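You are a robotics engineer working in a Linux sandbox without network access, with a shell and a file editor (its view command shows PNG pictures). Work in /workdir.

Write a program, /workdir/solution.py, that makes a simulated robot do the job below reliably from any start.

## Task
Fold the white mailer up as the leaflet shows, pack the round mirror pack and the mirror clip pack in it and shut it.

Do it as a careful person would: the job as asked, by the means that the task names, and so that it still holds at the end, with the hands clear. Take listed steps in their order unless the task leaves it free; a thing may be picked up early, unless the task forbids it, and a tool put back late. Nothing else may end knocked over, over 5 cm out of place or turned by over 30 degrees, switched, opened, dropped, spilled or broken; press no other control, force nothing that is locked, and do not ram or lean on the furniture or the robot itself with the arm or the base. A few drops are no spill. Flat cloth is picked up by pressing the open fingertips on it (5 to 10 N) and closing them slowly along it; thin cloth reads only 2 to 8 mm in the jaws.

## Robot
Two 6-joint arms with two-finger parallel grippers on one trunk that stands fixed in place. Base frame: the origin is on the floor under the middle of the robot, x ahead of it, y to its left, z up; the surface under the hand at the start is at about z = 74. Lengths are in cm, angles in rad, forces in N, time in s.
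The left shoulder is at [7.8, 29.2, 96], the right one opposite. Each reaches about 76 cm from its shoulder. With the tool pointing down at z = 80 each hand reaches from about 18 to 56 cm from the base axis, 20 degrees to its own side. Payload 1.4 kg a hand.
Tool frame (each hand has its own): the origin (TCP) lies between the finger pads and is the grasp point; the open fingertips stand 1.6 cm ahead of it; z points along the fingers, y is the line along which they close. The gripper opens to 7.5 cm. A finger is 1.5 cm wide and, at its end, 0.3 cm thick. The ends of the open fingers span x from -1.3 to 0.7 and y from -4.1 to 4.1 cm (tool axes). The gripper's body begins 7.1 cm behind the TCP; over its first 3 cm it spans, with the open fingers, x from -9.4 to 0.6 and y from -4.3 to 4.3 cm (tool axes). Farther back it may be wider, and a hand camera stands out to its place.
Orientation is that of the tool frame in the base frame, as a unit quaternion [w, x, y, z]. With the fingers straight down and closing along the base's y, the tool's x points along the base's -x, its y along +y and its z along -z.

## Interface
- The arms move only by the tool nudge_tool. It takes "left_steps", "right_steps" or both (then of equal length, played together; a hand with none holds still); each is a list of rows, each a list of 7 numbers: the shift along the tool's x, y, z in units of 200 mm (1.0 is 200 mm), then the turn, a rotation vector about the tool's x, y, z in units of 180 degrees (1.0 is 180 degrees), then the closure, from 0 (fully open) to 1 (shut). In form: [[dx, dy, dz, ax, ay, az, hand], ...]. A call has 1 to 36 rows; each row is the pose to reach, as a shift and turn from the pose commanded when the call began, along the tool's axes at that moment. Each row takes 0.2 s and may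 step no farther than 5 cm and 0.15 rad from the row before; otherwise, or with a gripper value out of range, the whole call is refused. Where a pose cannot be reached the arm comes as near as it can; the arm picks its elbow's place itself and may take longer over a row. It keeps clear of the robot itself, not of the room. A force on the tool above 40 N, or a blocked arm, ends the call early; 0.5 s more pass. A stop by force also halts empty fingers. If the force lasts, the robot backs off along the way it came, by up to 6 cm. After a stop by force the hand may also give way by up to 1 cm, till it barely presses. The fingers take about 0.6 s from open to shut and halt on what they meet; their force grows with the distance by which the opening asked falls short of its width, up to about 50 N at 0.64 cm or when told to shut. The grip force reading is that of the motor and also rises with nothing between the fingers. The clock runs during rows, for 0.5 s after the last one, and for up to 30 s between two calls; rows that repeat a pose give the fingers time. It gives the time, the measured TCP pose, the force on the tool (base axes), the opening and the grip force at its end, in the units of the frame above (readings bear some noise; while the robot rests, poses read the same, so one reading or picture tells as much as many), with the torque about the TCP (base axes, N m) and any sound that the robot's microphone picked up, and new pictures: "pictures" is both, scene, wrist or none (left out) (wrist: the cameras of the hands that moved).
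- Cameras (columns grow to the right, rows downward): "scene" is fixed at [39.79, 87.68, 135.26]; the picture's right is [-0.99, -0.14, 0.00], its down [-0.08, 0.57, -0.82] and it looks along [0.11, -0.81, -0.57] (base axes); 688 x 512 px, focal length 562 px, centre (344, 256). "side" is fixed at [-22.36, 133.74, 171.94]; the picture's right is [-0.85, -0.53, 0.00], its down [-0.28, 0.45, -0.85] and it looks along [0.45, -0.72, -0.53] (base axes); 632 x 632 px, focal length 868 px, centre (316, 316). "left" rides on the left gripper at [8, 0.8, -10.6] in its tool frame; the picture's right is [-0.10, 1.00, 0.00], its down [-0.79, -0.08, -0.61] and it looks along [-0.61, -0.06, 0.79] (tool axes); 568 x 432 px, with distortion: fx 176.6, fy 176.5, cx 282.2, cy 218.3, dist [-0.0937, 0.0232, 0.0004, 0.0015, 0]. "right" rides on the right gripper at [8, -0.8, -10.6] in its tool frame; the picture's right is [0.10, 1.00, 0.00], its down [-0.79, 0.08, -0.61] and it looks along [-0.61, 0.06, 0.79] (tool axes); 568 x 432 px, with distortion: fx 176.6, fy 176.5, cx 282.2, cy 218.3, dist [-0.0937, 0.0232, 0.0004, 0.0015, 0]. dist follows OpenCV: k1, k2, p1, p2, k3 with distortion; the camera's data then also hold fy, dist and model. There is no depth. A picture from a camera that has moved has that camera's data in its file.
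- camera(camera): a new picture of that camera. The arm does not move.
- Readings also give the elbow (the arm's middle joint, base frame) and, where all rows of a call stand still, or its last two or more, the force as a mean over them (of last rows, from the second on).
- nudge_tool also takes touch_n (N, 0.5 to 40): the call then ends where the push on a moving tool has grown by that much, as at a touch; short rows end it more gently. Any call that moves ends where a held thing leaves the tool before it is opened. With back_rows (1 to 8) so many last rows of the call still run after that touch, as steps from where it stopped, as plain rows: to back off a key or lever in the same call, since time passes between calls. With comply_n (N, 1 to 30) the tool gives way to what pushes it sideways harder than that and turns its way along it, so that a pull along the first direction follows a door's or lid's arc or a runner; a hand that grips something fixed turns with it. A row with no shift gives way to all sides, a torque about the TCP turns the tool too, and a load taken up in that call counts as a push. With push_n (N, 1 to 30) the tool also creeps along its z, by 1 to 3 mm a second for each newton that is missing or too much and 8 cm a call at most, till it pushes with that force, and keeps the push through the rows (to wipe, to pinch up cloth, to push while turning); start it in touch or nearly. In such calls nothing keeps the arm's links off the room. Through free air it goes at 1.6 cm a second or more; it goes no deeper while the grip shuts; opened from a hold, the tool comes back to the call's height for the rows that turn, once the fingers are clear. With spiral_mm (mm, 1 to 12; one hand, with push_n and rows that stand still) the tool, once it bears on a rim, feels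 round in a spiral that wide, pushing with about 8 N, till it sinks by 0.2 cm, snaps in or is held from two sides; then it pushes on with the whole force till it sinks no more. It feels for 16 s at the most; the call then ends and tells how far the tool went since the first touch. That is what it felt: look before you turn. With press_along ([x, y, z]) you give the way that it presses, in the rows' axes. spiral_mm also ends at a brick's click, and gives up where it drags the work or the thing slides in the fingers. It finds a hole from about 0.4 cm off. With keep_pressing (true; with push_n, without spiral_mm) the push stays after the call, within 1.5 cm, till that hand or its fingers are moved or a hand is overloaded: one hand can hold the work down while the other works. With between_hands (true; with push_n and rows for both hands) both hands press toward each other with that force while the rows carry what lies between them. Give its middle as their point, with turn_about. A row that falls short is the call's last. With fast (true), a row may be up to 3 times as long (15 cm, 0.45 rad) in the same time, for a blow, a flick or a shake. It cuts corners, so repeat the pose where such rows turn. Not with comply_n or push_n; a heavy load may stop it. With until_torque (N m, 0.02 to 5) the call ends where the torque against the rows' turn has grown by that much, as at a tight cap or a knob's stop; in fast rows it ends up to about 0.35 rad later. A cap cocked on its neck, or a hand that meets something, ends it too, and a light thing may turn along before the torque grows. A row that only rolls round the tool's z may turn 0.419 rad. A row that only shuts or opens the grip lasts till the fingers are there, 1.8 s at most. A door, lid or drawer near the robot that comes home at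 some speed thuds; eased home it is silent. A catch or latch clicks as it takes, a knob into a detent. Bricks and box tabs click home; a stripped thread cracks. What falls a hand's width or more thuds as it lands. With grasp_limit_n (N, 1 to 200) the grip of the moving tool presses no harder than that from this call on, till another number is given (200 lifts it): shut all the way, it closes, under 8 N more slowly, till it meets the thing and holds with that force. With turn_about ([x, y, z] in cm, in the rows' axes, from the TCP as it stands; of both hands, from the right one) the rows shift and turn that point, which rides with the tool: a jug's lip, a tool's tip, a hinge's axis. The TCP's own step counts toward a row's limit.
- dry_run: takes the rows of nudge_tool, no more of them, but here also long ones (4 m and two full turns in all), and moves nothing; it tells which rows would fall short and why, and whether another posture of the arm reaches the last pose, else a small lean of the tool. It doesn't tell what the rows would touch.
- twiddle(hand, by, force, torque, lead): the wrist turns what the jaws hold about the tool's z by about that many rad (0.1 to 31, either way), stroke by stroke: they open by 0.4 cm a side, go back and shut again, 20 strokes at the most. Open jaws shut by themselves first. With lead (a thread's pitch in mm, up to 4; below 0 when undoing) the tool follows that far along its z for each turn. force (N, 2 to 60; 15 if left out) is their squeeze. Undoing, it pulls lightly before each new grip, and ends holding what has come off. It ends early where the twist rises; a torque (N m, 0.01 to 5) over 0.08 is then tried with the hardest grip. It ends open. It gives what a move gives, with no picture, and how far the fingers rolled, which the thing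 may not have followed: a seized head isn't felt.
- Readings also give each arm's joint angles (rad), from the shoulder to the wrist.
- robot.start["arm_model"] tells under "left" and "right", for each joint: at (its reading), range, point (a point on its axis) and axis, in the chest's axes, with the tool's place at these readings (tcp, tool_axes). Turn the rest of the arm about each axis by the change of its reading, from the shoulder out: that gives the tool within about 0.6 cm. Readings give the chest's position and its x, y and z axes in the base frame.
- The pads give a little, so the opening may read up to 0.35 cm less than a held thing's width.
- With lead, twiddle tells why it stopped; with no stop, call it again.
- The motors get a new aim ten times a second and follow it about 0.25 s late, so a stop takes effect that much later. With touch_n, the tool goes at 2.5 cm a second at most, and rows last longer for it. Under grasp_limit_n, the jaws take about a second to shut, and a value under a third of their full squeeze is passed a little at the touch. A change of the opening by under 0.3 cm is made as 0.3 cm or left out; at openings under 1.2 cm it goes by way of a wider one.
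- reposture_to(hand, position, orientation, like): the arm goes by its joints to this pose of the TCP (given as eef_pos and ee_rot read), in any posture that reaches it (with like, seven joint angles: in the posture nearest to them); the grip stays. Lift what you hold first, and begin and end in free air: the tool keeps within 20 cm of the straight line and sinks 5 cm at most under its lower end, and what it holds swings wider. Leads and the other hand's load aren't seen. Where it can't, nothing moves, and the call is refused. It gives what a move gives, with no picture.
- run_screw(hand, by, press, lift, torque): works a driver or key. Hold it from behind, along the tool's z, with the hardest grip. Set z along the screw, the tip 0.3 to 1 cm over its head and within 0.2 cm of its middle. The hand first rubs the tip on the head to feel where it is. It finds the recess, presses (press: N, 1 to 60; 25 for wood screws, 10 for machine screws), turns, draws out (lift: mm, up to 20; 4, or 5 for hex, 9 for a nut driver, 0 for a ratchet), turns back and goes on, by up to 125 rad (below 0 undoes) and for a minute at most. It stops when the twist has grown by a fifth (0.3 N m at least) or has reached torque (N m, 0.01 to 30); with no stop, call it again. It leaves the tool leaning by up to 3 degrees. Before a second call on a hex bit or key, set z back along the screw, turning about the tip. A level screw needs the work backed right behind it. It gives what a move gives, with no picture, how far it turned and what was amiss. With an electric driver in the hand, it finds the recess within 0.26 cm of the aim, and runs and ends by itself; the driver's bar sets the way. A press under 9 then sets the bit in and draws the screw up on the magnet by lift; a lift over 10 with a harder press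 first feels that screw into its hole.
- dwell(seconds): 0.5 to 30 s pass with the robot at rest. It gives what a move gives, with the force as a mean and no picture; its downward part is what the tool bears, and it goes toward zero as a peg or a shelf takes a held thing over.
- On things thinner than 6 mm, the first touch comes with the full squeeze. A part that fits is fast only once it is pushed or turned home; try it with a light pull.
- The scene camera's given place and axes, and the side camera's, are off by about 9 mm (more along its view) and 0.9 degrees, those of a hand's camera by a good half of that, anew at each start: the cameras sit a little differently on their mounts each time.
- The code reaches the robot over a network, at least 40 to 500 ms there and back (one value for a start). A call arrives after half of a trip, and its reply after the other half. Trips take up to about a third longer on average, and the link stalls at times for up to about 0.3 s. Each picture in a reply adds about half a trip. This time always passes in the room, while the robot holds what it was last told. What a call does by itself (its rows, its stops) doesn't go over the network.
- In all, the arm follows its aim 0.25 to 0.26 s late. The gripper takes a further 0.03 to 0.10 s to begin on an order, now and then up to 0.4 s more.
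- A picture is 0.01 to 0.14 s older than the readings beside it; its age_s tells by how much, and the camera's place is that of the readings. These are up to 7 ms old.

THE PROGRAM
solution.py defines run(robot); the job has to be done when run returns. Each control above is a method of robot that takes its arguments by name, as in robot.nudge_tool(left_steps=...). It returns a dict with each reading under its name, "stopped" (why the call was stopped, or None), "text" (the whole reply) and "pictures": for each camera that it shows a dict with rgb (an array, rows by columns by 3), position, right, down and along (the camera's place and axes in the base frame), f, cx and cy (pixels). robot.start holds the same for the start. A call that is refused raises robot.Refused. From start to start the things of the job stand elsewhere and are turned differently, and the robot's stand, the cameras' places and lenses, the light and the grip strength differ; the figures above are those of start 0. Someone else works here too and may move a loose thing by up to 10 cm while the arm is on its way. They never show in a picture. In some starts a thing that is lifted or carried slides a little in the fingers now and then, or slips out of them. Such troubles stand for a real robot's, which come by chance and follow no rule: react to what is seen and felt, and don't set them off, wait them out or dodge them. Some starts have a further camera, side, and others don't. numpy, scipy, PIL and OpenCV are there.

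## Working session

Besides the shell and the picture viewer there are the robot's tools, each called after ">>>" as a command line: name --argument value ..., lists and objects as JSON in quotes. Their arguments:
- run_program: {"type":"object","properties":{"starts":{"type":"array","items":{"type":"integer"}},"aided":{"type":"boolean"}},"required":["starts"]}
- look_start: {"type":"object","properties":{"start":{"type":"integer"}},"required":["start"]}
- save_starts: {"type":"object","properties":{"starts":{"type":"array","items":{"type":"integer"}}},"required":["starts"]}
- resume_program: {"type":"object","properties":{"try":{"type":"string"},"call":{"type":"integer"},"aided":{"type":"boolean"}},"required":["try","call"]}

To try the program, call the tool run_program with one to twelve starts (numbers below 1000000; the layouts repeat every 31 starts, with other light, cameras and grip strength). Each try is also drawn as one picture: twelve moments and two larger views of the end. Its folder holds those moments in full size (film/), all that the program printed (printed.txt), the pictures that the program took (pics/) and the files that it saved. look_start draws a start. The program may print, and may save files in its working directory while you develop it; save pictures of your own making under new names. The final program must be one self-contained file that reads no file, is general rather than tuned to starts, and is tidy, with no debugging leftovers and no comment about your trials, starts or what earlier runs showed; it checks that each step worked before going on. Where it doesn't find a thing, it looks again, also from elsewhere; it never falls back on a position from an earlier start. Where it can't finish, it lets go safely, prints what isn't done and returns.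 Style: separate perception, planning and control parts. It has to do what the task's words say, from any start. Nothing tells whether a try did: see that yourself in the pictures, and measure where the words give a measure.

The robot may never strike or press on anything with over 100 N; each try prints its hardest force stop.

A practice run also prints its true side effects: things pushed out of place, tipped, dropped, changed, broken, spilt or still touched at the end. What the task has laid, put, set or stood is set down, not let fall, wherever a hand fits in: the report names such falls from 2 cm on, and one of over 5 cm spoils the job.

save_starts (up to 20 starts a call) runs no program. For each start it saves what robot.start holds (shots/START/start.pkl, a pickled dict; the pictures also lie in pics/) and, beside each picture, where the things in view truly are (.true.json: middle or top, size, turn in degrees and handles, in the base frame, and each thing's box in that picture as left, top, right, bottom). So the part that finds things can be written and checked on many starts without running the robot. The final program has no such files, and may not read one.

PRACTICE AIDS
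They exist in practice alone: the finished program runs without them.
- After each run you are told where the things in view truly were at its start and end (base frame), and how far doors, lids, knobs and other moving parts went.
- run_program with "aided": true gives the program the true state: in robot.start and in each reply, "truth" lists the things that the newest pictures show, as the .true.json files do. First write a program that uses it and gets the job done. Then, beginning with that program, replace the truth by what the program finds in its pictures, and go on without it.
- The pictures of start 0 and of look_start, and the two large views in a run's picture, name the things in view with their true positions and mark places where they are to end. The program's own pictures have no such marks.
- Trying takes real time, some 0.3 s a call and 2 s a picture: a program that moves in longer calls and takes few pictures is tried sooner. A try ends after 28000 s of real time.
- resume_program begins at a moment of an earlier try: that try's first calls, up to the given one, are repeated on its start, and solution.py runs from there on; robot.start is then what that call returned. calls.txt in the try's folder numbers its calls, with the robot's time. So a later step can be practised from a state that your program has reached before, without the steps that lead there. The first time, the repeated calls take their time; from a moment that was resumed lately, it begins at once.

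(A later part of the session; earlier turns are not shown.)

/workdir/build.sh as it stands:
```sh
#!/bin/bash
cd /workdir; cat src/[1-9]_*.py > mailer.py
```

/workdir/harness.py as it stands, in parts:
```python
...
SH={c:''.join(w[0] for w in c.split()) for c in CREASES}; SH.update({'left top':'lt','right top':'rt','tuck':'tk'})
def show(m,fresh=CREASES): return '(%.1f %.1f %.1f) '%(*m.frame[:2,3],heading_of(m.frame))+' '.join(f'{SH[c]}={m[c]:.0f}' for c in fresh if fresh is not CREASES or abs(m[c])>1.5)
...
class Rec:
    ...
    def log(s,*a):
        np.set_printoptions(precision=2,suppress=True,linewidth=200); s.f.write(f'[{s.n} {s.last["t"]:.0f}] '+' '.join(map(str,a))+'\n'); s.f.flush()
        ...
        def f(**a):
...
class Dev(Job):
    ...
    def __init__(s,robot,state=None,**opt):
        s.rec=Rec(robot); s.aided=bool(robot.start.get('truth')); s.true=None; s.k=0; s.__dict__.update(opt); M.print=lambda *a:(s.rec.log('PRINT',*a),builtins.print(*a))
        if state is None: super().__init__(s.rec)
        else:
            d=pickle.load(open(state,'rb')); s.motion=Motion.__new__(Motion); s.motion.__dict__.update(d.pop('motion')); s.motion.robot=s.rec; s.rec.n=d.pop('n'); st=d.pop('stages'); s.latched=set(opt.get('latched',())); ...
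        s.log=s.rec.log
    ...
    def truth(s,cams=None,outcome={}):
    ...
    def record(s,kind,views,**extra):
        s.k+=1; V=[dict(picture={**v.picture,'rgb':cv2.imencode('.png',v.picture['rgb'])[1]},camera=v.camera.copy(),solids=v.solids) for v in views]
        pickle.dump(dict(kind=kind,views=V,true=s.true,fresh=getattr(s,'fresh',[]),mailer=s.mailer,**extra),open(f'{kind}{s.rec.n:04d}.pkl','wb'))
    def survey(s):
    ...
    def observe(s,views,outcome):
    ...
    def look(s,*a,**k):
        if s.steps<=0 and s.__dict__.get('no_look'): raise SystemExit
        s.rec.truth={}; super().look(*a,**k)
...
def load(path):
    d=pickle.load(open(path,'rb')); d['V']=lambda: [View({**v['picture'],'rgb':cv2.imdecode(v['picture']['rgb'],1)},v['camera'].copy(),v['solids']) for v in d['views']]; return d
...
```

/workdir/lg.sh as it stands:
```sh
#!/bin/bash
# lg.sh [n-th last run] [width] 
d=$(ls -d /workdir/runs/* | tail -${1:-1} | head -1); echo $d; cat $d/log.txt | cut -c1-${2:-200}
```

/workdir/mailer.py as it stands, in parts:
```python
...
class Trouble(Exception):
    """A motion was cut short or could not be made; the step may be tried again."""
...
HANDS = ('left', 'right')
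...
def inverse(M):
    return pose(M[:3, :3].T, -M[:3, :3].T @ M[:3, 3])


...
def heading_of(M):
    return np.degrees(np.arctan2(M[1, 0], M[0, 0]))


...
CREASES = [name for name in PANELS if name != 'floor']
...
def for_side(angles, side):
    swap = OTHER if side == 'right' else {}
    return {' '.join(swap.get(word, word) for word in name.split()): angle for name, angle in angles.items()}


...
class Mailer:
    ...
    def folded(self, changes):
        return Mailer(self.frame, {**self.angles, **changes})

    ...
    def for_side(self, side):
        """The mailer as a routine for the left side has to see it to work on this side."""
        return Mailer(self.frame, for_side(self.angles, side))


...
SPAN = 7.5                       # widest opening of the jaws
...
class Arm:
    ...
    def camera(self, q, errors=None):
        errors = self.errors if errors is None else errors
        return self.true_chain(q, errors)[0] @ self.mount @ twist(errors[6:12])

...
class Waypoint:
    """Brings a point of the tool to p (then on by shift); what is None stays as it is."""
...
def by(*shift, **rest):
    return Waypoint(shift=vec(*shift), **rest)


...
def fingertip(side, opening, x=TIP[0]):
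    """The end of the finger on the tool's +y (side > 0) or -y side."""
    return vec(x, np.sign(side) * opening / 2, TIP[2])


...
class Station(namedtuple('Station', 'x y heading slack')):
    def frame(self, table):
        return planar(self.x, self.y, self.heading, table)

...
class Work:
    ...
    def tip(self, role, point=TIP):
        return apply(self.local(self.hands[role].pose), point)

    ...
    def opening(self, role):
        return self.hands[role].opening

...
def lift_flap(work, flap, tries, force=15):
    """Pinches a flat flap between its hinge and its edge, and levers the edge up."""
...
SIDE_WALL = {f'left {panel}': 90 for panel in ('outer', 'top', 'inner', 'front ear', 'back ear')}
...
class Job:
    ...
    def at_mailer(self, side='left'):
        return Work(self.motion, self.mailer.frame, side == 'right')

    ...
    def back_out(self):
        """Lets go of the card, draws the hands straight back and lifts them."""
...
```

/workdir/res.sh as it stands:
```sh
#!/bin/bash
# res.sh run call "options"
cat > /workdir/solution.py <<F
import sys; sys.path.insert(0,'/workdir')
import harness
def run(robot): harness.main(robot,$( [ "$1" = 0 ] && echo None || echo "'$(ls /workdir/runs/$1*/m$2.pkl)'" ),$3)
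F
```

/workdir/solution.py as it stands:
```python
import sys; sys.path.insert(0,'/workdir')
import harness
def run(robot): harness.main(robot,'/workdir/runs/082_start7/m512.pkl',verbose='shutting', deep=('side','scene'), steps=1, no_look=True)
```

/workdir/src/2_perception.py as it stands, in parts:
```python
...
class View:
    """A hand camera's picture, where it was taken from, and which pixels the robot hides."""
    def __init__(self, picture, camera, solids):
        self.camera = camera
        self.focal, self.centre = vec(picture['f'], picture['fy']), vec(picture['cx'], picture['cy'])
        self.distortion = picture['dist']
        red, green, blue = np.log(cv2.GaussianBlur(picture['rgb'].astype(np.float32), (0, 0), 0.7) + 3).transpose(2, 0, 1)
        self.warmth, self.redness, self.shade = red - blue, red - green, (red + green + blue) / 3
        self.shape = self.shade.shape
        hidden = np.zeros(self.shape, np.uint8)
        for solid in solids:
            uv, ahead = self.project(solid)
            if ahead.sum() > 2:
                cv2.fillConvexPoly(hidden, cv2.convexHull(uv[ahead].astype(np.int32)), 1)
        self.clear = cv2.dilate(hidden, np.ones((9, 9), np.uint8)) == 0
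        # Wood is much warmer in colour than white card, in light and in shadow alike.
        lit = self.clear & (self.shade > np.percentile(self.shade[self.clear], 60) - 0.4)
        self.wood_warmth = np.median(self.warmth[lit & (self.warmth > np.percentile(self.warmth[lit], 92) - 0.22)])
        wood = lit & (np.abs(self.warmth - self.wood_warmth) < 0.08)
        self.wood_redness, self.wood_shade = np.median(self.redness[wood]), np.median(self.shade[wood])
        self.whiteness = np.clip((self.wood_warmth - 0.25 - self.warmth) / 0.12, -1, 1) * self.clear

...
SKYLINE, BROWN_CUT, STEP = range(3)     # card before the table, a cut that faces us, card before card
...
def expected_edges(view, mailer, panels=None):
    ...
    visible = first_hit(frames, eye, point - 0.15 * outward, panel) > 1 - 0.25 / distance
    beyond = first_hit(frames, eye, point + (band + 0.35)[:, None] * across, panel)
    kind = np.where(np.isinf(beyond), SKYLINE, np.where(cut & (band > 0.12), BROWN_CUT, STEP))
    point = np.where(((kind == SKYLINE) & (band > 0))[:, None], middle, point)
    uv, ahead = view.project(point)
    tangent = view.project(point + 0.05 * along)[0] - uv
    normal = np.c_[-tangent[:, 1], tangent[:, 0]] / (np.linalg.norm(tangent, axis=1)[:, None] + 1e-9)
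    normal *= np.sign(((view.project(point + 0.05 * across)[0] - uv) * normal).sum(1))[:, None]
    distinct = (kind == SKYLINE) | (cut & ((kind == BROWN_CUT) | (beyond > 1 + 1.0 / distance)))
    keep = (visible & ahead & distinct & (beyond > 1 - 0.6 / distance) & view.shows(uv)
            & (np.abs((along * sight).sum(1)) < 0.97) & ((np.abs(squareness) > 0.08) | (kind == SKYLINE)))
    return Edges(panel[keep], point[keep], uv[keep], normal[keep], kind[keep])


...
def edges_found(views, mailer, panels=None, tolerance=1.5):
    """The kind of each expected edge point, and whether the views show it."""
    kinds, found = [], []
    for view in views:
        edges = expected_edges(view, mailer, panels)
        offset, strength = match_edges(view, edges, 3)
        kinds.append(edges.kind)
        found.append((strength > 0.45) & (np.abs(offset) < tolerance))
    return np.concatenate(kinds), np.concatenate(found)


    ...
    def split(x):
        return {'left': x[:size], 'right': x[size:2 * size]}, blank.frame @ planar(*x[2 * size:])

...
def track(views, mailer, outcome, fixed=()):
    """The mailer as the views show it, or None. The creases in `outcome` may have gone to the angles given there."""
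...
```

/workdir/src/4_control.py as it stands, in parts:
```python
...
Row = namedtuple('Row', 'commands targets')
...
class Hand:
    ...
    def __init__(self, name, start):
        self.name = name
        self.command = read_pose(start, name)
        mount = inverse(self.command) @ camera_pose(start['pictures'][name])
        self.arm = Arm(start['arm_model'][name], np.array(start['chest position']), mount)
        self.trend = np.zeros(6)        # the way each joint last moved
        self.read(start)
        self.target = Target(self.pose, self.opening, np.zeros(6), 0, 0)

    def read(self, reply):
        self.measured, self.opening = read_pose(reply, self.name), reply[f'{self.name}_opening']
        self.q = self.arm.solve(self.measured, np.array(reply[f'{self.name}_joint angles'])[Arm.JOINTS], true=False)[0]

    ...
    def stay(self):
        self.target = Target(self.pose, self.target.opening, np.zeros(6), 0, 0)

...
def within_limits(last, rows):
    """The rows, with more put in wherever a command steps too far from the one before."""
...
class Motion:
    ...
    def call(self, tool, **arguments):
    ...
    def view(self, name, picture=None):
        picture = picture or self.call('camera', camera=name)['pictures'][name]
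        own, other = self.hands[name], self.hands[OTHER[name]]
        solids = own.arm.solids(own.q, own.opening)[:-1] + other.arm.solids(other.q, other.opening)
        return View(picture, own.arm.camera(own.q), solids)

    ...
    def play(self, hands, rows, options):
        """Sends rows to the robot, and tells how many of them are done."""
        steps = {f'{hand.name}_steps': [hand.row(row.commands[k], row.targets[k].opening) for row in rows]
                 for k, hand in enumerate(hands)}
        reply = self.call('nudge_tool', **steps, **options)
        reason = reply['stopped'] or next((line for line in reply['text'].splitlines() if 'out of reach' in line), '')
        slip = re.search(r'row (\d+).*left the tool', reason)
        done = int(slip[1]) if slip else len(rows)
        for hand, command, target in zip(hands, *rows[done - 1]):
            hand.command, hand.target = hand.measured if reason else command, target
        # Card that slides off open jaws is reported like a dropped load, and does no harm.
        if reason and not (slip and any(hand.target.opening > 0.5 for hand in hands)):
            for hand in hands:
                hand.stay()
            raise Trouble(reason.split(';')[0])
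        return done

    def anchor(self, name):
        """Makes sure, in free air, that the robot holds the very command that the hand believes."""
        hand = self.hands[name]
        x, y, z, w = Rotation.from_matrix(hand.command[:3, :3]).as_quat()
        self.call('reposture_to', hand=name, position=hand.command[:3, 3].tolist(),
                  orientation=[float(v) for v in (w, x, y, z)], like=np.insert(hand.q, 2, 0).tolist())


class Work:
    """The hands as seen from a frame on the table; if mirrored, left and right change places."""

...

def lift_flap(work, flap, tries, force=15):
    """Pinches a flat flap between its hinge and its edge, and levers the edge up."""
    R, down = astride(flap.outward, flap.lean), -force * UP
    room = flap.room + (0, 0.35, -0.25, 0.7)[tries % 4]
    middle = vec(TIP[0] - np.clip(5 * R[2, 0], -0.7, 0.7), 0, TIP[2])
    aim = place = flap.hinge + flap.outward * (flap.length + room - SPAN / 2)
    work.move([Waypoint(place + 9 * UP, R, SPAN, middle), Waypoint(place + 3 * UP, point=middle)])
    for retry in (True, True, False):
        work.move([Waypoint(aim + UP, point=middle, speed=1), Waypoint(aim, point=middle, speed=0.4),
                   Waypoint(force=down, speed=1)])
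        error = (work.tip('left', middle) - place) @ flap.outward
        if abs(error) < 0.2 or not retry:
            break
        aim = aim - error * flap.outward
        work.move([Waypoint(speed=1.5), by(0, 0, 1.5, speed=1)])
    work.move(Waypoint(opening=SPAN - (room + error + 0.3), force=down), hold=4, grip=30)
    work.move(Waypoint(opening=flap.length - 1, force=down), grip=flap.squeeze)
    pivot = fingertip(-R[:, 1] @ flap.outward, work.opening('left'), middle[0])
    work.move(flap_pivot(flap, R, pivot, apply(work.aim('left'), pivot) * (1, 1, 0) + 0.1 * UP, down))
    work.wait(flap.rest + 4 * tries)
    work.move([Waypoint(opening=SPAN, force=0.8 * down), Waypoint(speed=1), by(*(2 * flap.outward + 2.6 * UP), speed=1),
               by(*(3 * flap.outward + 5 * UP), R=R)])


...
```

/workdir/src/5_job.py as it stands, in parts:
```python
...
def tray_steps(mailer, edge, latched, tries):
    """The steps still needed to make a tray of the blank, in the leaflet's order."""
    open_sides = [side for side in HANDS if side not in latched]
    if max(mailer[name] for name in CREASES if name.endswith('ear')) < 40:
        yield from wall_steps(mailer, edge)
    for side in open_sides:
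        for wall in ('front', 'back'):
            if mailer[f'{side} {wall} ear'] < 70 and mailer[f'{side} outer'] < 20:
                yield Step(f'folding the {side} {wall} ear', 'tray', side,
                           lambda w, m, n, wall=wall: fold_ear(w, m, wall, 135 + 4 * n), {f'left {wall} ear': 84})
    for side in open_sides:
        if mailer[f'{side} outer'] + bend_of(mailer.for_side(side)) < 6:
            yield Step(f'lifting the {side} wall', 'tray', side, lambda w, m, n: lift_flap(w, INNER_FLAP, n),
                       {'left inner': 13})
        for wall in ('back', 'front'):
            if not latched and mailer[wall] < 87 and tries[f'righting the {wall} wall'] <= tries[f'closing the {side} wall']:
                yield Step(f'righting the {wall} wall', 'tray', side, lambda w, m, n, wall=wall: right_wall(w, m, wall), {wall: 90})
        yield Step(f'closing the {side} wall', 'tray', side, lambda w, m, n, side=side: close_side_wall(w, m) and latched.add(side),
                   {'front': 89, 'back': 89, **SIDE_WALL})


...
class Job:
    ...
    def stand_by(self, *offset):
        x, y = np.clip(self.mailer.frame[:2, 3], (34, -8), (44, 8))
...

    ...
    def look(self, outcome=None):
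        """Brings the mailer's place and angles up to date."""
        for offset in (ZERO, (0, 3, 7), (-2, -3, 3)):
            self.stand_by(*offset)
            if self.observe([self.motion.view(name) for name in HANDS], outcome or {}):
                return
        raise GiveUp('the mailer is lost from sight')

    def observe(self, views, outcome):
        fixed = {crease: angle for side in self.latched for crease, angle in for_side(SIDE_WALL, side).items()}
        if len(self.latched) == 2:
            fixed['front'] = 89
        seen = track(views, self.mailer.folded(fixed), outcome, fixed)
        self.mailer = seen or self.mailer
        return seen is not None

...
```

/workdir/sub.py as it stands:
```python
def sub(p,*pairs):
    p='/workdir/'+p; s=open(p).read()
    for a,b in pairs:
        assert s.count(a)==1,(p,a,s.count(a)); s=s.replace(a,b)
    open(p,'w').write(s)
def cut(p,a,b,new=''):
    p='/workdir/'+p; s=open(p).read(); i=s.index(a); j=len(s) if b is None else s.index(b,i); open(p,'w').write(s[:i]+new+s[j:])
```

```bash
cd /workdir && python - <<'E'
from sub import *
cut('src/4_control.py',"        for hand, command, target in zip(hands, *rows[done - 1]):","    def anchor(",'''        for hand, command, target in zip(hands, *rows[done - 1]):
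            hand.command, hand.target = command, target
        if reason:
            # Card that slides off open jaws is reported like a dropped load, and does no harm.
            if not (slip and any(hand.target.opening > 0.5 for hand in hands)):
                self.take_stop(resuming=())
                raise Trouble(reason.split(';')[0])
            self.take_stop(resuming=[hand for hand in self.hands.values() if hand not in hands])
        return done

    def take_stop(self, resuming):
        """A stop leaves both hands commanded to where they stand; those resuming go back to their commands."""
        commands = [hand.command for hand in resuming]
        for hand in self.hands.values():
            hand.command, hand.anchored = hand.measured, False
        for hand, command in zip(resuming, commands):
            self.play([hand], within_limits([hand.command], [Row([command], [hand.target])] * 2), {})

''')
sub('src/4_control.py',
('''        """Makes sure, in free air, that the robot holds the very command that the hand believes."""
        hand = self.hands[name]
        x, y, z, w = Rotation.from_matrix(hand.command[:3, :3]).as_quat()
        self.call('reposture_to', hand=name, position=hand.command[:3, 3].tolist(),
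                  orientation=[float(v) for v in (w, x, y, z)], like=np.insert(hand.q, 2, 0).tolist())
''','''        """Makes sure, in free air, that the robot holds the very command that the hand believes."""
        hand = self.hands[name]
        if not hand.anchored:
            x, y, z, w = Rotation.from_matrix(hand.command[:3, :3]).as_quat()
            self.call('reposture_to', hand=name, position=hand.command[:3, 3].tolist(),
                      orientation=[float(v) for v in (w, x, y, z)], like=np.insert(hand.q, 2, 0).tolist())
            hand.anchored = True
'''),
('''        self.trend = np.zeros(6)        # the way each joint last moved
''','''        self.anchored = True            # no stop has put the command in doubt
        self.trend = np.zeros(6)        # the way each joint last moved
'''),
("        return View(picture, own.arm.camera(own.q), solids)","        return View(picture, own.arm.camera(own.q), solids)"))
sub('src/5_job.py',
('''            self.stand_by(*offset)
            if self.observe(''','''            self.stand_by(*offset)
            for name in HANDS:
                self.motion.anchor(name)
            if self.observe('''),
('''        seen = track(views, self.mailer.folded(fixed), outcome, fixed)
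''','''        for view in views:
            view.table_edge = self.edge
        seen = track(views, self.mailer.folded(fixed), outcome, fixed)
'''))
sub('src/2_perception.py',
('''        self.camera = camera
        self.focal''','''        self.camera = camera
        self.table_edge = -np.inf       # outlines before the ground nearer than this x are not relied on
        self.focal'''),
('''    distinct = (kind == SKYLINE) | (cut''','''    ground_x = eye[0] + sight[:, 0] * (mailer.frame[2, 3] - eye[2]) / np.maximum(sight[:, 2], 1e-3)
    distinct = ((kind == SKYLINE) & (ground_x > view.table_edge)) | (cut'''))
sub('harness.py',("s.motion.robot=s.rec;","s.motion.robot=s.rec; [h.__dict__.setdefault('anchored',True) for h in s.motion.hands.values()];"),
("V=[dict(picture={**v.picture,'rgb':cv2.imencode('.png',v.picture['rgb'])[1]},camera=v.camera.copy(),solids=v.solids) for v in views]\n","V=[dict(picture={**v.picture,'rgb':cv2.imencode('.png',v.picture['rgb'])[1]},camera=v.camera.copy(),solids=v.solids) for v in views]; extra['edge']=s.edge\n"))
E
grep -n "distinct" src/2_perception.py; cat t13.py; ./build.sh
```

```text
176:    distinct = ((kind == SKYLINE) & (ground_x > view.table_edge)) | (cut & ((kind == BROWN_CUT) | (beyond > 1 + 1.0 / distance)))
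177:    keep = (visible & ahead & distinct & (beyond > 1 - 0.6 / distance) & view.shows(uv)
import harness,glob,sys,time
from harness import *
from t12 import draw
# chained tracking over a run's looks
def fixed_of(m): return [f'{s} {p}' for s in HANDS if is_closed(m.for_side(s)) and (s=='left' or '075' not in run) for p in ('outer','top','inner','front ear','back ear')]
def diff(m,d):
    t=d['true']; E=inverse(t.frame)@m.frame
    return '(%.1f %.1f %.1f) '%(*E[:2,3],heading_of(E))+' '.join(f'{SH[c]}:{m[c]:.0f}/{t[c]:.0f}' for c in d['fresh'] if abs(m[c]-t[c])>3.5 and c[-3:] not in('top','ner'))+''.join(f' {h[0]}bend:{a:.0f}/{b:.0f}' for h in HANDS for a,b in [[x[h+' top']+x[h+' inner'] for x in (m,t)]] if abs(a-b)>4)
LAST=[]
_s=M.edges_found
def sup(*a,**k): r=_s(*a,**k); LAST[:]=[(r[1].sum(),len(r[1]))]; return r
M.edges_found=sup
if __name__=='__main__':
  for run in sys.argv[1:]:
    prev=None
    for f in sorted(glob.glob(f'runs/{run}/look*.pkl')):
        d=load(f); V=d['V'](); t0=time.time(); prior=Mailer(d['mailer'].frame,(prev or d['mailer']).angles)
        m=track(V,prior,d['outcome'],fixed_of(prior)); 
        print(f[-8:-4],diff(m,d) if m else None,'%d%%'%(100*np.divide(*LAST[-1])),'%.1fs'%(time.time()-t0)); prev=m or d['true']; prev=prev.folded({c:90 for c in fixed_of(prev)})
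```

```bash
cd /workdir && python - <<'E'
from sub import *
cut('src/4_control.py',"        if reason:\n            # Card","    def take_stop(",'''        # Card that slides off open jaws is reported like a dropped load, and does no harm.
        if slip and any(hand.target.opening > 0.5 for hand in hands):
            self.take_stop(resuming=[hand for hand in self.hands.values() if hand not in hands])
        elif reason:
            self.take_stop(resuming=[])
            for hand in self.hands.values():
                hand.stay()
            raise Trouble(reason.split(';')[0])
        return done

''')
sub('src/2_perception.py',("    distinct = ((kind == SKYLINE) & (ground_x > view.table_edge)) | (cut & ((kind == BROWN_CUT) | (beyond > 1 + 1.0 / distance)))\n",
"""    distinct = np.where(kind == SKYLINE, ground_x > view.table_edge,
                        cut & ((kind == BROWN_CUT) | (beyond > 1 + 1.0 / distance)))
"""))
E
./build.sh
cat > t13.py <<'E'
import harness,glob,sys,time,re
from harness import *
from multiprocessing import Pool
def diff(m,d):
    t=d['true']; E=inverse(t.frame)@m.frame
    return ('(%.1f %.1f %.1f) '%(*E[:2,3],heading_of(E)) if np.abs(E[:2,3]).max()>.35 or abs(heading_of(E))>1 else '')+' '.join(f'{SH[c]}:{m[c]:.0f}/{t[c]:.0f}' for c in d['fresh'] if abs(m[c]-t[c])>4.5 and c[-3:] not in('top','ner'))+''.join(f' {h[0]}bend:{a:.0f}/{b:.0f}' for h in HANDS for a,b in [[x[h+' top']+x[h+' inner'] for x in (m,t)]] if abs(a-b)>5 and h+' top' in d['fresh'])
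def one(f):
    d=load(f); V=d['V'](); m=d['mailer']; edge=d.get('edge') or float(re.search(r'edge ([\d.]+)',open(f[:f.rindex('/')]+'/log.txt').read())[1])
    for v in V: v.table_edge=edge
    L=[s for s in HANDS if m[s+' outer']>80 or d['outcome'].get(s+' outer',0)>80]; fixed={c:a for s in L for c,a in for_side(SIDE_WALL,s).items()}
    if len(L)==2: fixed['front']=89
    r=track(V,m.folded(fixed),d['outcome'],fixed); return f[5:-4].replace('/look',' '),(diff(r,d) if r else 'LOST') if d['true'] else ''
if __name__=='__main__':
    fs=[f for run in sys.argv[1:] for f in sorted(glob.glob(f'runs/{run}/look*.pkl'))]
    for n,r in Pool(2).imap(one,fs):
        if r: print(n,r)
    print(len(fs))
E
OMP_NUM_THREADS=1 timeout 570 python t13.py 082_start30 082_start7
```

```text
082_start30 0097 lfe:10/0
082_start30 0405 tk:4/-0
082_start30 0430 tk:4/-0
082_start30 0479 rw:108/101
082_start30 0516 LOST
082_start30 0521 LOST
082_start30 0526 LOST
082_start7 0185 lfe:-0/4
082_start7 0409 tk:5/0
082_start7 0569 LOST
082_start7 0574 LOST
082_start7 0579 LOST
74
```

```bash
cd /workdir && python - <<'E'
from sub import *
sub('src/5_job.py',("""    if max(mailer[name] for name in CREASES if name.endswith('ear')) < 40:
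""","""    if not any(tries[f'folding the {name}'] and mailer[name] > 40 for name in CREASES if name.endswith('ear')):
"""))
E
./build.sh; ./res.sh 082_start20 132 "verbose='lifting the front', deep=('side','scene'), steps=2"
```

```text
(no output)
```

>>> resume_program --try "082_start20" --call 132 --aided true

```text
start 20: the program ran to its end; ended at 459 s after 78 calls; force stops 1, the hardest at 40 N; side effects: none; picture: runs/085_start20/film.png
truly, at the start (base frame, cm): white mailer middle [39.7, 22.3, 74.1], turned -55.0 degrees; round mirror pack middle [35.0, 51.2, 75.0], turned -180.0 degrees; white mailer inside top [40.0, 22.6, 74.3], turned -55.0 degrees; mirror clip pack middle [43.4, -19.6, 75.0], turned -35.0 degrees; white mailer left outer wall middle [31.4, 33.9, 74.1], turned to 0.0 degrees (shut 90.0, open 0.0); white mailer left wall top middle [29.3, 36.9, 74.1], turned to 0.0 degrees (shut 90.0, open 0.0); white mailer left inner wall middle [27.2, 39.9, 74.1], turned to 0.0 degrees (shut 90.0, open 0.0); white mailer left front ear middle [23.8, 27.6, 74.1], turned to -0.0 degrees (shut 90.0, open 0.0); white mailer left back ear middle [39.9, 39.0, 74.1], turned to 0.0 degrees (shut 90.0, open 0.0); white mailer front wall middle [31.5, 16.5, 74.1], turned to 0.0 degrees (shut 90.0, open 0.0); white mailer back wall middle [47.8, 28.1, 74.1], turned to -0.0 degrees (shut 90.0, open 0.0); white mailer left lid wing middle [48.9, 43.9, 74.1], turned to 0.0 degrees (shut 90.0, open 0.0); white mailer lid middle [55.8, 33.8, 74.1], turned to 0.0 degrees (shut 90.0, open 0.0); white mailer right outer wall middle [47.9, 10.7, 74.1], turned to 0.0 degrees (shut 90.0, open 0.0); white mailer right front ear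 middle [39.4, 5.6, 74.1], turned to -0.0 degrees (shut 90.0, open 0.0); white mailer right back ear middle [55.5, 17.0, 74.1], turned to 0.0 degrees (shut 90.0, open 0.0)
truly, at the end (base frame, cm): white mailer middle [38.6, 1.6, 74.2], turned -88.0 degrees; round mirror pack middle [35.0, 51.2, 75.0], turned -180.0 degrees; white mailer inside top [39.0, 1.6, 74.3], turned -88.0 degrees; mirror clip pack middle [35.5, -44.0, 75.0], turned 20.0 degrees; white mailer left lid wing middle [49.2, 14.1, 86.5], turned to 13.9 degrees (shut 90.0, open 0.0); white mailer left front ear middle [28.5, 14.8, 75.2], turned to 0.0 degrees (shut 90.0, open 0.0); white mailer right front ear middle [29.3, -12.2, 75.2], turned to 0.0 degrees (shut 90.0, open 0.0); white mailer left inner wall middle [37.9, 23.1, 74.2], turned to -0.0 degrees (shut 90.0, open 0.0); white mailer left wall top middle [38.1, 19.5, 74.2], turned to 0.3 degrees (shut 90.0, open 0.0); white mailer left outer wall middle [38.2, 15.8, 74.2], turned to 0.0 degrees (shut 90.0, open 0.0); white mailer right inner wall middle [39.3, -19.9, 74.2], turned to -0.1 degrees (shut 90.0, open 0.0); white mailer right wall top middle [39.2, -16.3, 74.2], turned to 0.2 degrees (shut 90.0, open 0.0); white mailer right outer wall middle [39.1, -12.6, 74.2], turned to 0.3 degrees (shut 90.0, open 0.0); white mailer right lid wing middle [50.5, -10.2, 86.1], turned to 0.1 degrees (shut 90.0, open 0.0); white mailer left back ear middle [47.1, 14.7, 77.1], turned to -38.4 degrees (shut 90.0, open 0.0); white mailer right back ear middle [47.9, -10.9, 77.1], turned to -38.4 degrees (shut 90.0, open 0.0)
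truly, parts that move: white mailer left outer wall turns from 90 (shut) to 0 (open) degrees: 0 at the start, 0 to 0.3 on the way, 0 at the end; white mailer left wall top turns from 90 (shut) to 0 (open) degrees: 0 at the start, 0 to 0.4 on the way, 0.3 at the end; white mailer left inner wall turns from 90 (shut) to 0 (open) degrees: 0 at the start, 0 to 0 on the way, -0 at the end; white mailer left front ear turns from 90 (shut) to 0 (open) degrees: -0 at the start, -0 to -0 on the way, 0 at the end; white mailer left back ear turns from 90 (shut) to 0 (open) degrees: 0 at the start, -70.9 to 0.2 on the way, -38.4 at the end; white mailer front wall turns from 90 (shut) to 0 (open) degrees: 0 at the start, 0 to 40.2 on the way, 18.5 at the end; white mailer back wall turns from 90 (shut) to 0 (open) degrees: -0 at the start, -0.1 to 158.9 on the way, 82.3 at the end; white mailer left lid wing turns from 90 (shut) to 0 (open) degrees: 0 at the start, 0 to 45 on the way, 13.9 at the end
Trouble with lifting the front wall: stopped in row 10 (left hand): the force on the tool passed its limit at 40 N (the readings are from after the stop)
```

```bash
cd /workdir && ./lg.sh 1 200
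```

```text
/workdir/runs/085_start20
[137 335]    (39.4 2.2 2.6)  
[137 335] == lifting the front wall 
[140 343]     . l [-10.7   3.4   3.1] err [-0.3  0.  -0.2] F [-0.  1.  2.] o 7.51 >>  
[143 347]     . l [-10.6   3.5   0.1] err [-0.3  0.2 -0.1] F [-1. -1. 16.] o 7.48 >>  
[146 351]     . l [-10.5   2.9   1.7] err [-0.1 -0.4 -0. ] F [ 0.  0. -3.] o 7.51 >>  
[149 355]     . l [-10.2   3.4   0.2] err [-0.1  0.1 -0.1] F [-1.  0. 18.] o 7.48 >>  
[152 359]     . l [-10.    3.5   0.1] err [ 0.1  0.1 -0.1] F [-1. -0. 18.] o 6.75 >>  
[155 366]     . l [-10.    3.5   0.1] err [ 0.1  0.1 -0.1] F [-2.  0. 18.] o 6.72 >>  
[156 370]   STOP stopped in row 10 (left hand): the force on the tool passed its limit at 40 N (the readings are from after the stop); the commanded pose is now the measured one
[158 370]     . l [-9.6  3.2  1.6] err [0. 0. 0.] F [ 5. -3.  2.] o 6.26 >>  f=5
[158 370] PRINT Trouble with lifting the front wall: stopped in row 10 (left hand): the force on the tool passed its limit at 40 N (the readings are from after the stop)
[161 373]     . l [29.7  5.1  1.6] err [0.1 0.1 0. ] F [-2.  2.  2.] o 6.26 >>  
[164 377]     . l [32.3  7.6  7.8] err [0.2 0.2 0.1] rot [ 1. -2.  0.] F [-2. -0. -3.] o 6.29 >>  
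[167 380]     . l [32.1  7.7 15.1] err [-0.   0.3  0.1] rot [ 1. -3. -0.] F [ 0.  0. -2.] o 6.29 >>  
[171 384]     . l [33.1 18.1 16.9] err [-0.1  0.   0. ] F [ 4. -2.  0.] o 0.0 >>  
[174 387]     . l [33.3 18.  17.2] err [ 0.1 -0.1  0.2] F [-0.  1. -3.] o 0.0 >>  
[180 394]    (39.6 2.3 2.6) f=5 
[180 394] == lifting the front wall 1
[183 402]     . l [-11.2   3.6   3.4] err [-0.5  0.3  0.1] F [1. 1. 2.] o 7.51 >>  
[186 406]     . l [-11.    3.5   0.1] err [-0.3  0.2 -0.1] F [-3.  1. 19.] o 7.48 >>  f=4 l=-28
[189 410]     . l [-10.8   3.    1.9] err [-0.1 -0.4  0.2] F [-1.  1. -3.] o 7.51 >>  f=5
[192 414]     . l [-10.6   3.5   0.1] err [-0.2  0.2 -0.1] F [-3. -1. 16.] o 7.48 >>  
[195 417]     . l [-10.4   3.6   0.1] err [ 0.   0.2 -0.1] F [-2. -0. 16.] o 6.37 >>  
[198 425]     . l [-10.4   3.6   0.1] err [ 0.   0.2 -0.1] F [-3.  1. 17.] o 6.37 >>  
[201 429]     . l [-9.3  3.5  2. ] err [ 0.4  0.1 -0.1] rot [ 1. -2. -1.] F [-6.  2. 17.] o 6.26 >>  f=40
[205 450]     . l [-14.7   3.3   9.8] err [-0.1 -0.1  0.1] F [ 3. -4.  1.] o 7.45 >>  f=18
[210 456]    (39.4 2.3 2.8) f=19 
[210 456] END
```

```bash
cd /workdir && cat > x1.py <<'E'
import harness
from harness import *
def main(robot,state,trials,base='FRONT_FLAP'):
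    j=Dev(robot,state); JOB.append(j); j.look()
    for room,force,squeeze,lean,lift in trials:
        flap=getattr(M,base)._replace(room=room,squeeze=squeeze,lean=lean,lift=lift,rest=0.5); w=j.at_mailer(); O=[]
        mv=w.move
        def move(*a,**k): mv(*a,**k); O.append((w.opening('left'),w.tip('left')[0],np.linalg.norm(j.rec.last['left_wrist_force'])))
        def wait(s): j.rec.truth={}; t=j.truth(); j.log((room,force,squeeze,lean,lift),len(O),' '.join('o%.2f x%.2f F%.0f'%o for o in O[-4:]),'f=%.0f'%t['front'],show(t,[]))
        w.move=move; w.wait=wait
        try: lift_flap(w,flap,0,force)
        except Trouble as t: j.log(room,'TROUBLE',str(t)[:60]); j.back_out()
        j.rec.truth={}; t=j.truth(); j.mailer=Mailer(t.frame,j.mailer.angles)
        if t['front']>1.5: j.log('   rest',round(t['front']))
E
cat > solution.py <<'E'
import sys; sys.path.insert(0,'/workdir')
import x1
def run(robot): x1.main(robot,'/workdir/runs/082_start20/m132.pkl',[(r,f,s,20,12) for f,s in ((15,16),(11,16),(11,22)) for r in (0.55,0.8,1.15,1.5,1.85)])
E
```

```text
(no output)
```

>>> resume_program --try "082_start20" --call 132 --aided true

```text
start 20: the program ran to its end; ended at 641 s after 166 calls; force stops 0; side effects: none; picture: runs/086_start20/film.png
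truly, at the start (base frame, cm): white mailer middle [39.7, 22.3, 74.1], turned -55.0 degrees; round mirror pack middle [35.0, 51.2, 75.0], turned -180.0 degrees; white mailer inside top [40.0, 22.6, 74.3], turned -55.0 degrees; mirror clip pack middle [43.4, -19.6, 75.0], turned -35.0 degrees; white mailer left outer wall middle [31.4, 33.9, 74.1], turned to 0.0 degrees (shut 90.0, open 0.0); white mailer left wall top middle [29.3, 36.9, 74.1], turned to 0.0 degrees (shut 90.0, open 0.0); white mailer left inner wall middle [27.2, 39.9, 74.1], turned to 0.0 degrees (shut 90.0, open 0.0); white mailer left front ear middle [23.8, 27.6, 74.1], turned to -0.0 degrees (shut 90.0, open 0.0); white mailer left back ear middle [39.9, 39.0, 74.1], turned to 0.0 degrees (shut 90.0, open 0.0); white mailer front wall middle [31.5, 16.5, 74.1], turned to 0.0 degrees (shut 90.0, open 0.0); white mailer back wall middle [47.8, 28.1, 74.1], turned to -0.0 degrees (shut 90.0, open 0.0); white mailer left lid wing middle [48.9, 43.9, 74.1], turned to 0.0 degrees (shut 90.0, open 0.0); white mailer lid middle [55.8, 33.8, 74.1], turned to 0.0 degrees (shut 90.0, open 0.0); white mailer right outer wall middle [47.9, 10.7, 74.1], turned to 0.0 degrees (shut 90.0, open 0.0); white mailer right front ear middle [39.4, 5.6, 74.1], turned to -0.0 degrees (shut 90.0, open 0.0); white mailer right back ear middle [55.5, 17.0, 74.1], turned to 0.0 degrees (shut 90.0, open 0.0)
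truly, at the end (base frame, cm): white mailer middle [37.0, 1.7, 74.2], turned -88.0 degrees; round mirror pack middle [35.0, 51.2, 75.0], turned -180.0 degrees; white mailer inside top [37.4, 1.7, 74.3], turned -88.0 degrees; mirror clip pack middle [35.5, -44.0, 75.0], turned 20.0 degrees; white mailer front wall middle [27.0, 1.3, 74.2], turned to 0.0 degrees (shut 90.0, open 0.0); white mailer left front ear middle [26.6, 14.8, 74.2], turned to 0.4 degrees (shut 90.0, open 0.0); white mailer right inner wall middle [37.8, -19.8, 74.2], turned to -0.1 degrees (shut 90.0, open 0.0); white mailer right wall top middle [37.7, -16.2, 74.2], turned to 0.2 degrees (shut 90.0, open 0.0); white mailer right front ear middle [27.6, -12.2, 74.2], turned to 0.2 degrees (shut 90.0, open 0.0); white mailer right outer wall middle [37.5, -12.5, 74.2], turned to 0.0 degrees (shut 90.0, open 0.0); white mailer right lid wing middle [49.0, -10.1, 86.1], turned to 0.1 degrees (shut 90.0, open 0.0); white mailer left outer wall middle [36.4, 15.9, 74.2], turned to 0.0 degrees (shut 90.0, open 0.0); white mailer right back ear middle [46.4, -10.8, 77.1], turned to -37.5 degrees (shut 90.0, open 0.0); white mailer left wall top middle [36.3, 19.6, 74.2], turned to 0.2 degrees (shut 90.0, open 0.0); white mailer back wall middle [44.1, 1.9, 77.5], turned to 82.2 degrees (shut 90.0, open 0.0); white mailer left lid wing middle [47.5, 14.2, 86.5], turned to 14.1 degrees (shut 90.0, open 0.0)
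truly, parts that move: white mailer left outer wall turns from 90 (shut) to 0 (open) degrees: 0 at the start, 0 to 0.1 on the way, 0 at the end; white mailer left wall top turns from 90 (shut) to 0 (open) degrees: 0 at the start, 0 to 0.3 on the way, 0.2 at the end; white mailer left inner wall turns from 90 (shut) to 0 (open) degrees: 0 at the start, 0 to 0 on the way, -0 at the end; white mailer left front ear turns from 90 (shut) to 0 (open) degrees: -0 at the start, -0 to 0.4 on the way, 0.4 at the end; white mailer left back ear turns from 90 (shut) to 0 (open) degrees: 0 at the start, -38.9 to 0 on the way, -37.6 at the end; white mailer front wall turns from 90 (shut) to 0 (open) degrees: 0 at the start, 0 to 12.5 on the way, 0 at the end; white mailer back wall turns from 90 (shut) to 0 (open) degrees: -0 at the start, -0 to 82.4 on the way, 82.2 at the end; white mailer left lid wing turns from 90 (shut) to 0 (open) degrees: 0 at the start, 0 to 14.1 on the way, 14.1 at the end
```

```bash
cd /workdir && ./lg.sh 1 200
```

```text
/workdir/runs/086_start20
[137 335]    (39.4 2.2 2.7)  
[146 362] (0.55, 15, 16, 20, 12) 7 o7.48 x-9.92 F18 o7.05 x-9.88 F17 o7.05 x-9.86 F18 o6.43 x-9.84 F15 f=12 (39.5 2.2 2.7) 
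[156 385] (0.8, 15, 16, 20, 12) 5 o7.48 x-10.32 F16 o6.67 x-10.18 F17 o6.67 x-10.17 F17 o6.40 x-10.03 F15 f=11 (39.4 2.2 2.7) 
[166 402] (1.15, 15, 16, 20, 12) 5 o7.48 x-10.91 F18 o6.05 x-10.65 F18 o6.02 x-10.65 F19 o5.91 x-10.41 F18 f=11 (39.2 2.2 2.8) 
[176 419] (1.5, 15, 16, 20, 12) 5 o7.48 x-11.18 F18 o5.72 x-10.87 F19 o5.72 x-10.87 F18 o5.54 x-10.56 F17 f=0 (39.0 2.3 2.8) 
[186 437] (1.85, 15, 16, 20, 12) 5 o7.48 x-11.40 F20 o5.45 x-11.07 F18 o5.75 x-11.12 F17 o5.72 x-10.82 F15 f=0 (38.8 2.3 3.1) 
[196 459] (0.55, 11, 16, 20, 12) 5 o7.48 x-10.15 F13 o6.67 x-10.05 F14 o6.40 x-10.16 F15 o5.86 x-10.15 F13 f=12 (38.8 2.3 3.0) 
[206 478] (0.8, 11, 16, 20, 12) 5 o7.48 x-10.42 F16 o6.45 x-10.24 F13 o6.05 x-10.41 F14 o5.59 x-10.30 F13 f=0 (38.9 2.3 2.6) 
[216 495] (1.15, 11, 16, 20, 12) 5 o7.48 x-10.79 F12 o6.08 x-10.44 F13 o5.89 x-10.50 F15 o5.64 x-10.33 F12 f=0 (38.8 2.3 3.0) 
[226 512] (1.5, 11, 16, 20, 12) 5 o7.48 x-11.18 F15 o5.67 x-10.81 F14 o5.67 x-10.81 F14 o5.56 x-10.60 F13 f=0 (38.6 2.3 3.0) 
[236 529] (1.85, 11, 16, 20, 12) 5 o7.48 x-11.54 F14 o5.32 x-11.09 F12 o5.62 x-11.21 F12 o5.59 x-10.99 F14 f=0 (38.3 2.3 3.3) 
[246 548] (0.55, 11, 22, 20, 12) 5 o7.48 x-10.28 F13 o6.51 x-10.12 F14 o5.86 x-10.39 F16 o5.86 x-10.19 F14 f=11 (38.4 2.3 3.1) 
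[256 567] (0.8, 11, 22, 20, 12) 5 o7.45 x-10.45 F12 o6.43 x-10.25 F14 o5.83 x-10.55 F13 o5.64 x-10.24 F13 f=0 (38.4 2.3 3.0) 
[266 584] (1.15, 11, 22, 20, 12) 5 o7.48 x-10.89 F15 o5.97 x-10.61 F14 o5.83 x-10.71 F14 o5.64 x-10.45 F13 f=0 (38.2 2.3 3.0) 
[276 602] (1.5, 11, 22, 20, 12) 5 o7.48 x-11.06 F16 o5.83 x-10.78 F13 o5.83 x-10.78 F13 o5.54 x-10.44 F12 f=0 (38.0 2.3 3.2) 
[288 624] (1.85, 11, 22, 20, 12) 7 o7.48 x-11.38 F13 o5.56 x-10.82 F13 o5.56 x-10.82 F14 o5.48 x-10.58 F13 f=0 (37.8 2.3 3.3) 
[289 629]   STOP stopped in row 12 (left hand): the arm was blocked (arm near the robot's body); the commanded pose is now the measured one
[289 629] 1.85 TROUBLE stopped in row 12 (left hand): the arm was blocked (arm near
```

```bash
cd /workdir && python - <<'E'
from sub import *
sub('src/4_control.py',
('''    work.move(Waypoint(opening=SPAN - (room + error + 0.3), force=down), hold=4, grip=30)
    work.move(Waypoint(opening=flap.length - 1, force=down), grip=flap.squeeze)
''','''    # The outer finger sticks on the table unless the hand draws it toward the edge.
    sweep, drawn = room + error + 0.3, down - draw * flap.outward
    work.move(by(*(-sweep / 2 * flap.outward), opening=SPAN - sweep, force=drawn, rows=4), hold=4, grip=30)
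    work.move(Waypoint(opening=flap.length - 1, force=drawn), grip=flap.squeeze)
'''),("def lift_flap(work, flap, tries, force=15):","def lift_flap(work, flap, tries, force=15, draw=5):"))
sub('x1.py',("room,force,squeeze,lean,lift in","room,force,squeeze,draw,lift in"),("lean=lean,",""),("(room,force,squeeze,lean,lift)","(room,force,squeeze,draw,lift)"),("lift_flap(w,flap,0,force)","lift_flap(w,flap,0,force,draw)"),
("'o%.2f x%.2f F%.0f'%o for o in O[-4:]","'o%.2f out%.2f F%.0f'%(o[0],o[1]-o[0]/2,o[2]) for o in O[-4:]"))
E
./build.sh
cat > solution.py <<'E'
import sys; sys.path.insert(0,'/workdir')
import x1
def run(robot): x1.main(robot,'/workdir/runs/082_start20/m132.pkl',[(r,f,16,d,12) for f,d in ((15,4),(13,7),(15,7)) for r in (0.55,0.85,1.15,1.5)])
E
```

```text
(no output)
```

>>> resume_program --try "082_start20" --call 132 --aided true

```text
start 20: the program ran to its end; ended at 607 s after 137 calls; force stops 0; side effects: none; picture: runs/087_start20/film.png
truly, at the start (base frame, cm): white mailer middle [39.7, 22.3, 74.1], turned -55.0 degrees; round mirror pack middle [35.0, 51.2, 75.0], turned -180.0 degrees; white mailer inside top [40.0, 22.6, 74.3], turned -55.0 degrees; mirror clip pack middle [43.4, -19.6, 75.0], turned -35.0 degrees; white mailer left outer wall middle [31.4, 33.9, 74.1], turned to 0.0 degrees (shut 90.0, open 0.0); white mailer left wall top middle [29.3, 36.9, 74.1], turned to 0.0 degrees (shut 90.0, open 0.0); white mailer left inner wall middle [27.2, 39.9, 74.1], turned to 0.0 degrees (shut 90.0, open 0.0); white mailer left front ear middle [23.8, 27.6, 74.1], turned to -0.0 degrees (shut 90.0, open 0.0); white mailer left back ear middle [39.9, 39.0, 74.1], turned to 0.0 degrees (shut 90.0, open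 0.0); white mailer front wall middle [31.5, 16.5, 74.1], turned to 0.0 degrees (shut 90.0, open 0.0); white mailer back wall middle [47.8, 28.1, 74.1], turned to -0.0 degrees (shut 90.0, open 0.0); white mailer left lid wing middle [48.9, 43.9, 74.1], turned to 0.0 degrees (shut 90.0, open 0.0); white mailer lid middle [55.8, 33.8, 74.1], turned to 0.0 degrees (shut 90.0, open 0.0); white mailer right outer wall middle [47.9, 10.7, 74.1], turned to 0.0 degrees (shut 90.0, open 0.0); white mailer right front ear middle [39.4, 5.6, 74.1], turned to -0.0 degrees (shut 90.0, open 0.0); white mailer right back ear middle [55.5, 17.0, 74.1], turned to 0.0 degrees (shut 90.0, open 0.0)
truly, at the end (base frame, cm): white mailer middle [52.5, 2.1, 74.2], turned -91.0 degrees; round mirror pack middle [35.0, 51.2, 75.0], turned -180.0 degrees; white mailer inside top [52.9, 2.1, 74.3], turned -91.0 degrees; mirror clip pack middle [35.5, -44.0, 75.0], turned 20.0 degrees; white mailer front wall middle [42.5, 2.3, 74.2], turned to 0.0 degrees (shut 90.0, open 0.0); white mailer left front ear middle [42.8, 15.7, 74.2], turned to 0.4 degrees (shut 90.0, open 0.0); white mailer right front ear middle [42.4, -11.2, 74.2], turned to 0.4 degrees (shut 90.0, open 0.0); white mailer left outer wall middle [52.7, 16.3, 74.2], turned to 0.0 degrees (shut 90.0, open 0.0); white mailer left wall top middle [52.7, 20.0, 74.2], turned to 0.0 degrees (shut 90.0, open 0.0); white mailer back wall middle [59.6, 2.0, 77.5], turned to 81.2 degrees (shut 90.0, open 0.0); white mailer left inner wall middle [52.8, 23.6, 74.2], turned to -0.1 degrees (shut 90.0, open 0.0); white mailer right outer wall middle [52.2, -12.1, 74.2], turned to 0.1 degrees (shut 90.0, open 0.0); white mailer left back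 ear middle [61.4, 15.0, 77.1], turned to -32.9 degrees (shut 90.0, open 0.0); white mailer lid middle [64.2, 1.9, 85.8], turned to -30.0 degrees (shut 90.0, open 0.0); white mailer right inner wall middle [52.1, -19.4, 74.2], turned to -0.1 degrees (shut 90.0, open 0.0); white mailer right wall top middle [52.2, -15.8, 74.2], turned to -0.0 degrees (shut 90.0, open 0.0)
truly, parts that move: white mailer left outer wall turns from 90 (shut) to 0 (open) degrees: 0 at the start, 0 to 0.3 on the way, 0 at the end; white mailer left wall top turns from 90 (shut) to 0 (open) degrees: 0 at the start, 0 to 0.3 on the way, 0 at the end; white mailer left inner wall turns from 90 (shut) to 0 (open) degrees: 0 at the start, -0.1 to 0 on the way, -0.1 at the end; white mailer left front ear turns from 90 (shut) to 0 (open) degrees: -0 at the start, -0 to 0.4 on the way, 0.4 at the end; white mailer left back ear turns from 90 (shut) to 0 (open) degrees: 0 at the start, -38.9 to 0 on the way, -32.9 at the end; white mailer front wall turns from 90 (shut) to 0 (open) degrees: 0 at the start, 0 to 12.7 on the way, 0 at the end; white mailer back wall turns from 90 (shut) to 0 (open) degrees: -0 at the start, -0 to 82.4 on the way, 81.2 at the end; white mailer left lid wing turns from 90 (shut) to 0 (open) degrees: 0 at the start, 0 to 14.3 on the way, 14.3 at the end
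```

```bash
cd /workdir && ./lg.sh 1 200
```

```text
/workdir/runs/087_start20
[137 335]    (39.4 2.2 2.6)  
[146 363] (0.55, 15, 16, 4, 12) 7 o7.48 out-13.66 F17 o7.05 out-13.09 F20 o7.05 out-13.04 F21 o6.99 out-13.00 F17 f=13 (39.5 2.2 2.7) 
[158 387] (0.85, 15, 16, 4, 12) 7 o7.45 out-14.10 F19 o6.45 out-13.04 F17 o5.78 out-12.18 F15 o5.62 out-12.04 F16 f=0 (40.5 2.3 2.3) 
[168 405] (1.15, 15, 16, 4, 12) 5 o7.48 out-14.64 F17 o5.94 out-12.48 F16 o5.83 out-12.43 F17 o5.83 out-12.44 F18 f=11 (41.3 2.5 2.3) 
[182 434] (1.5, 15, 16, 4, 12) 9 o7.48 out-14.93 F17 o5.70 out-12.61 F18 o5.70 out-12.61 F18 o5.59 out-12.47 F16 f=0 (41.9 2.5 2.1) 
[192 454] (0.55, 13, 16, 7, 12) 5 o7.45 out-13.94 F16 o6.56 out-12.31 F18 o5.67 out-11.58 F18 o5.56 out-11.61 F14 f=0 (43.5 2.5 1.8) 
[202 473] (0.85, 13, 16, 7, 12) 5 o7.45 out-14.26 F16 o6.26 out-12.36 F16 o5.78 out-11.90 F15 o5.70 out-11.83 F14 f=0 (44.9 2.7 1.5) 
[214 497] (1.15, 13, 16, 7, 12) 7 o7.48 out-14.41 F16 o6.18 out-12.54 F16 o5.67 out-11.94 F16 o5.62 out-11.75 F14 f=0 (46.3 2.7 1.3) 
[224 516] (1.5, 13, 16, 7, 12) 5 o7.48 out-14.99 F17 o5.51 out-12.13 F17 o5.51 out-12.13 F18 o5.72 out-12.22 F14 f=0 (47.6 2.8 1.2) 
[234 537] (0.55, 15, 16, 7, 12) 5 o7.48 out-13.98 F18 o6.59 out-12.23 F17 o5.64 out-11.43 F16 o5.56 out-11.47 F15 f=0 (49.3 2.8 1.0) 
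[244 556] (0.85, 15, 16, 7, 12) 5 o7.45 out-14.23 F18 o6.37 out-12.39 F19 o5.81 out-11.86 F18 o5.70 out-11.76 F16 f=0 (50.7 2.9 0.7) 
[254 576] (1.15, 15, 16, 7, 12) 5 o7.48 out-14.62 F18 o5.86 out-12.24 F19 o5.62 out-11.90 F17 o5.54 out-11.84 F16 f=0 (52.0 2.9 0.2) 
[266 600] (1.5, 15, 16, 7, 12) 7 o7.48 out-14.74 F19 o5.86 out-12.36 F18 o5.64 out-12.06 F18 o5.54 out-11.89 F17 f=0 (53.3 3.0 0.2) 
```

```bash
cd /workdir && python - <<'E'
from sub import *
cut('src/4_control.py',"    # The outer finger sticks on","    pivot = fingertip(",'''    drawn = down - draw * flap.outward
    work.move(Waypoint(opening=SPAN - max(0.35, room + error), force=drawn), hold=4, grip=30)
    work.move(Waypoint(opening=flap.length - 2.2, force=drawn), hold=3, grip=flap.squeeze)
''')
E
./build.sh
cat > solution.py <<'E'
import sys; sys.path.insert(0,'/workdir')
import x1
def run(robot): x1.main(robot,'/workdir/runs/082_start20/m132.pkl',[(r,15,s,d,12) for s,d in ((10,0),(13,2),(13,0),(10,2)) for r in (0.55,0.85,1.15,1.5)])
E
```

```text
(no output)
```

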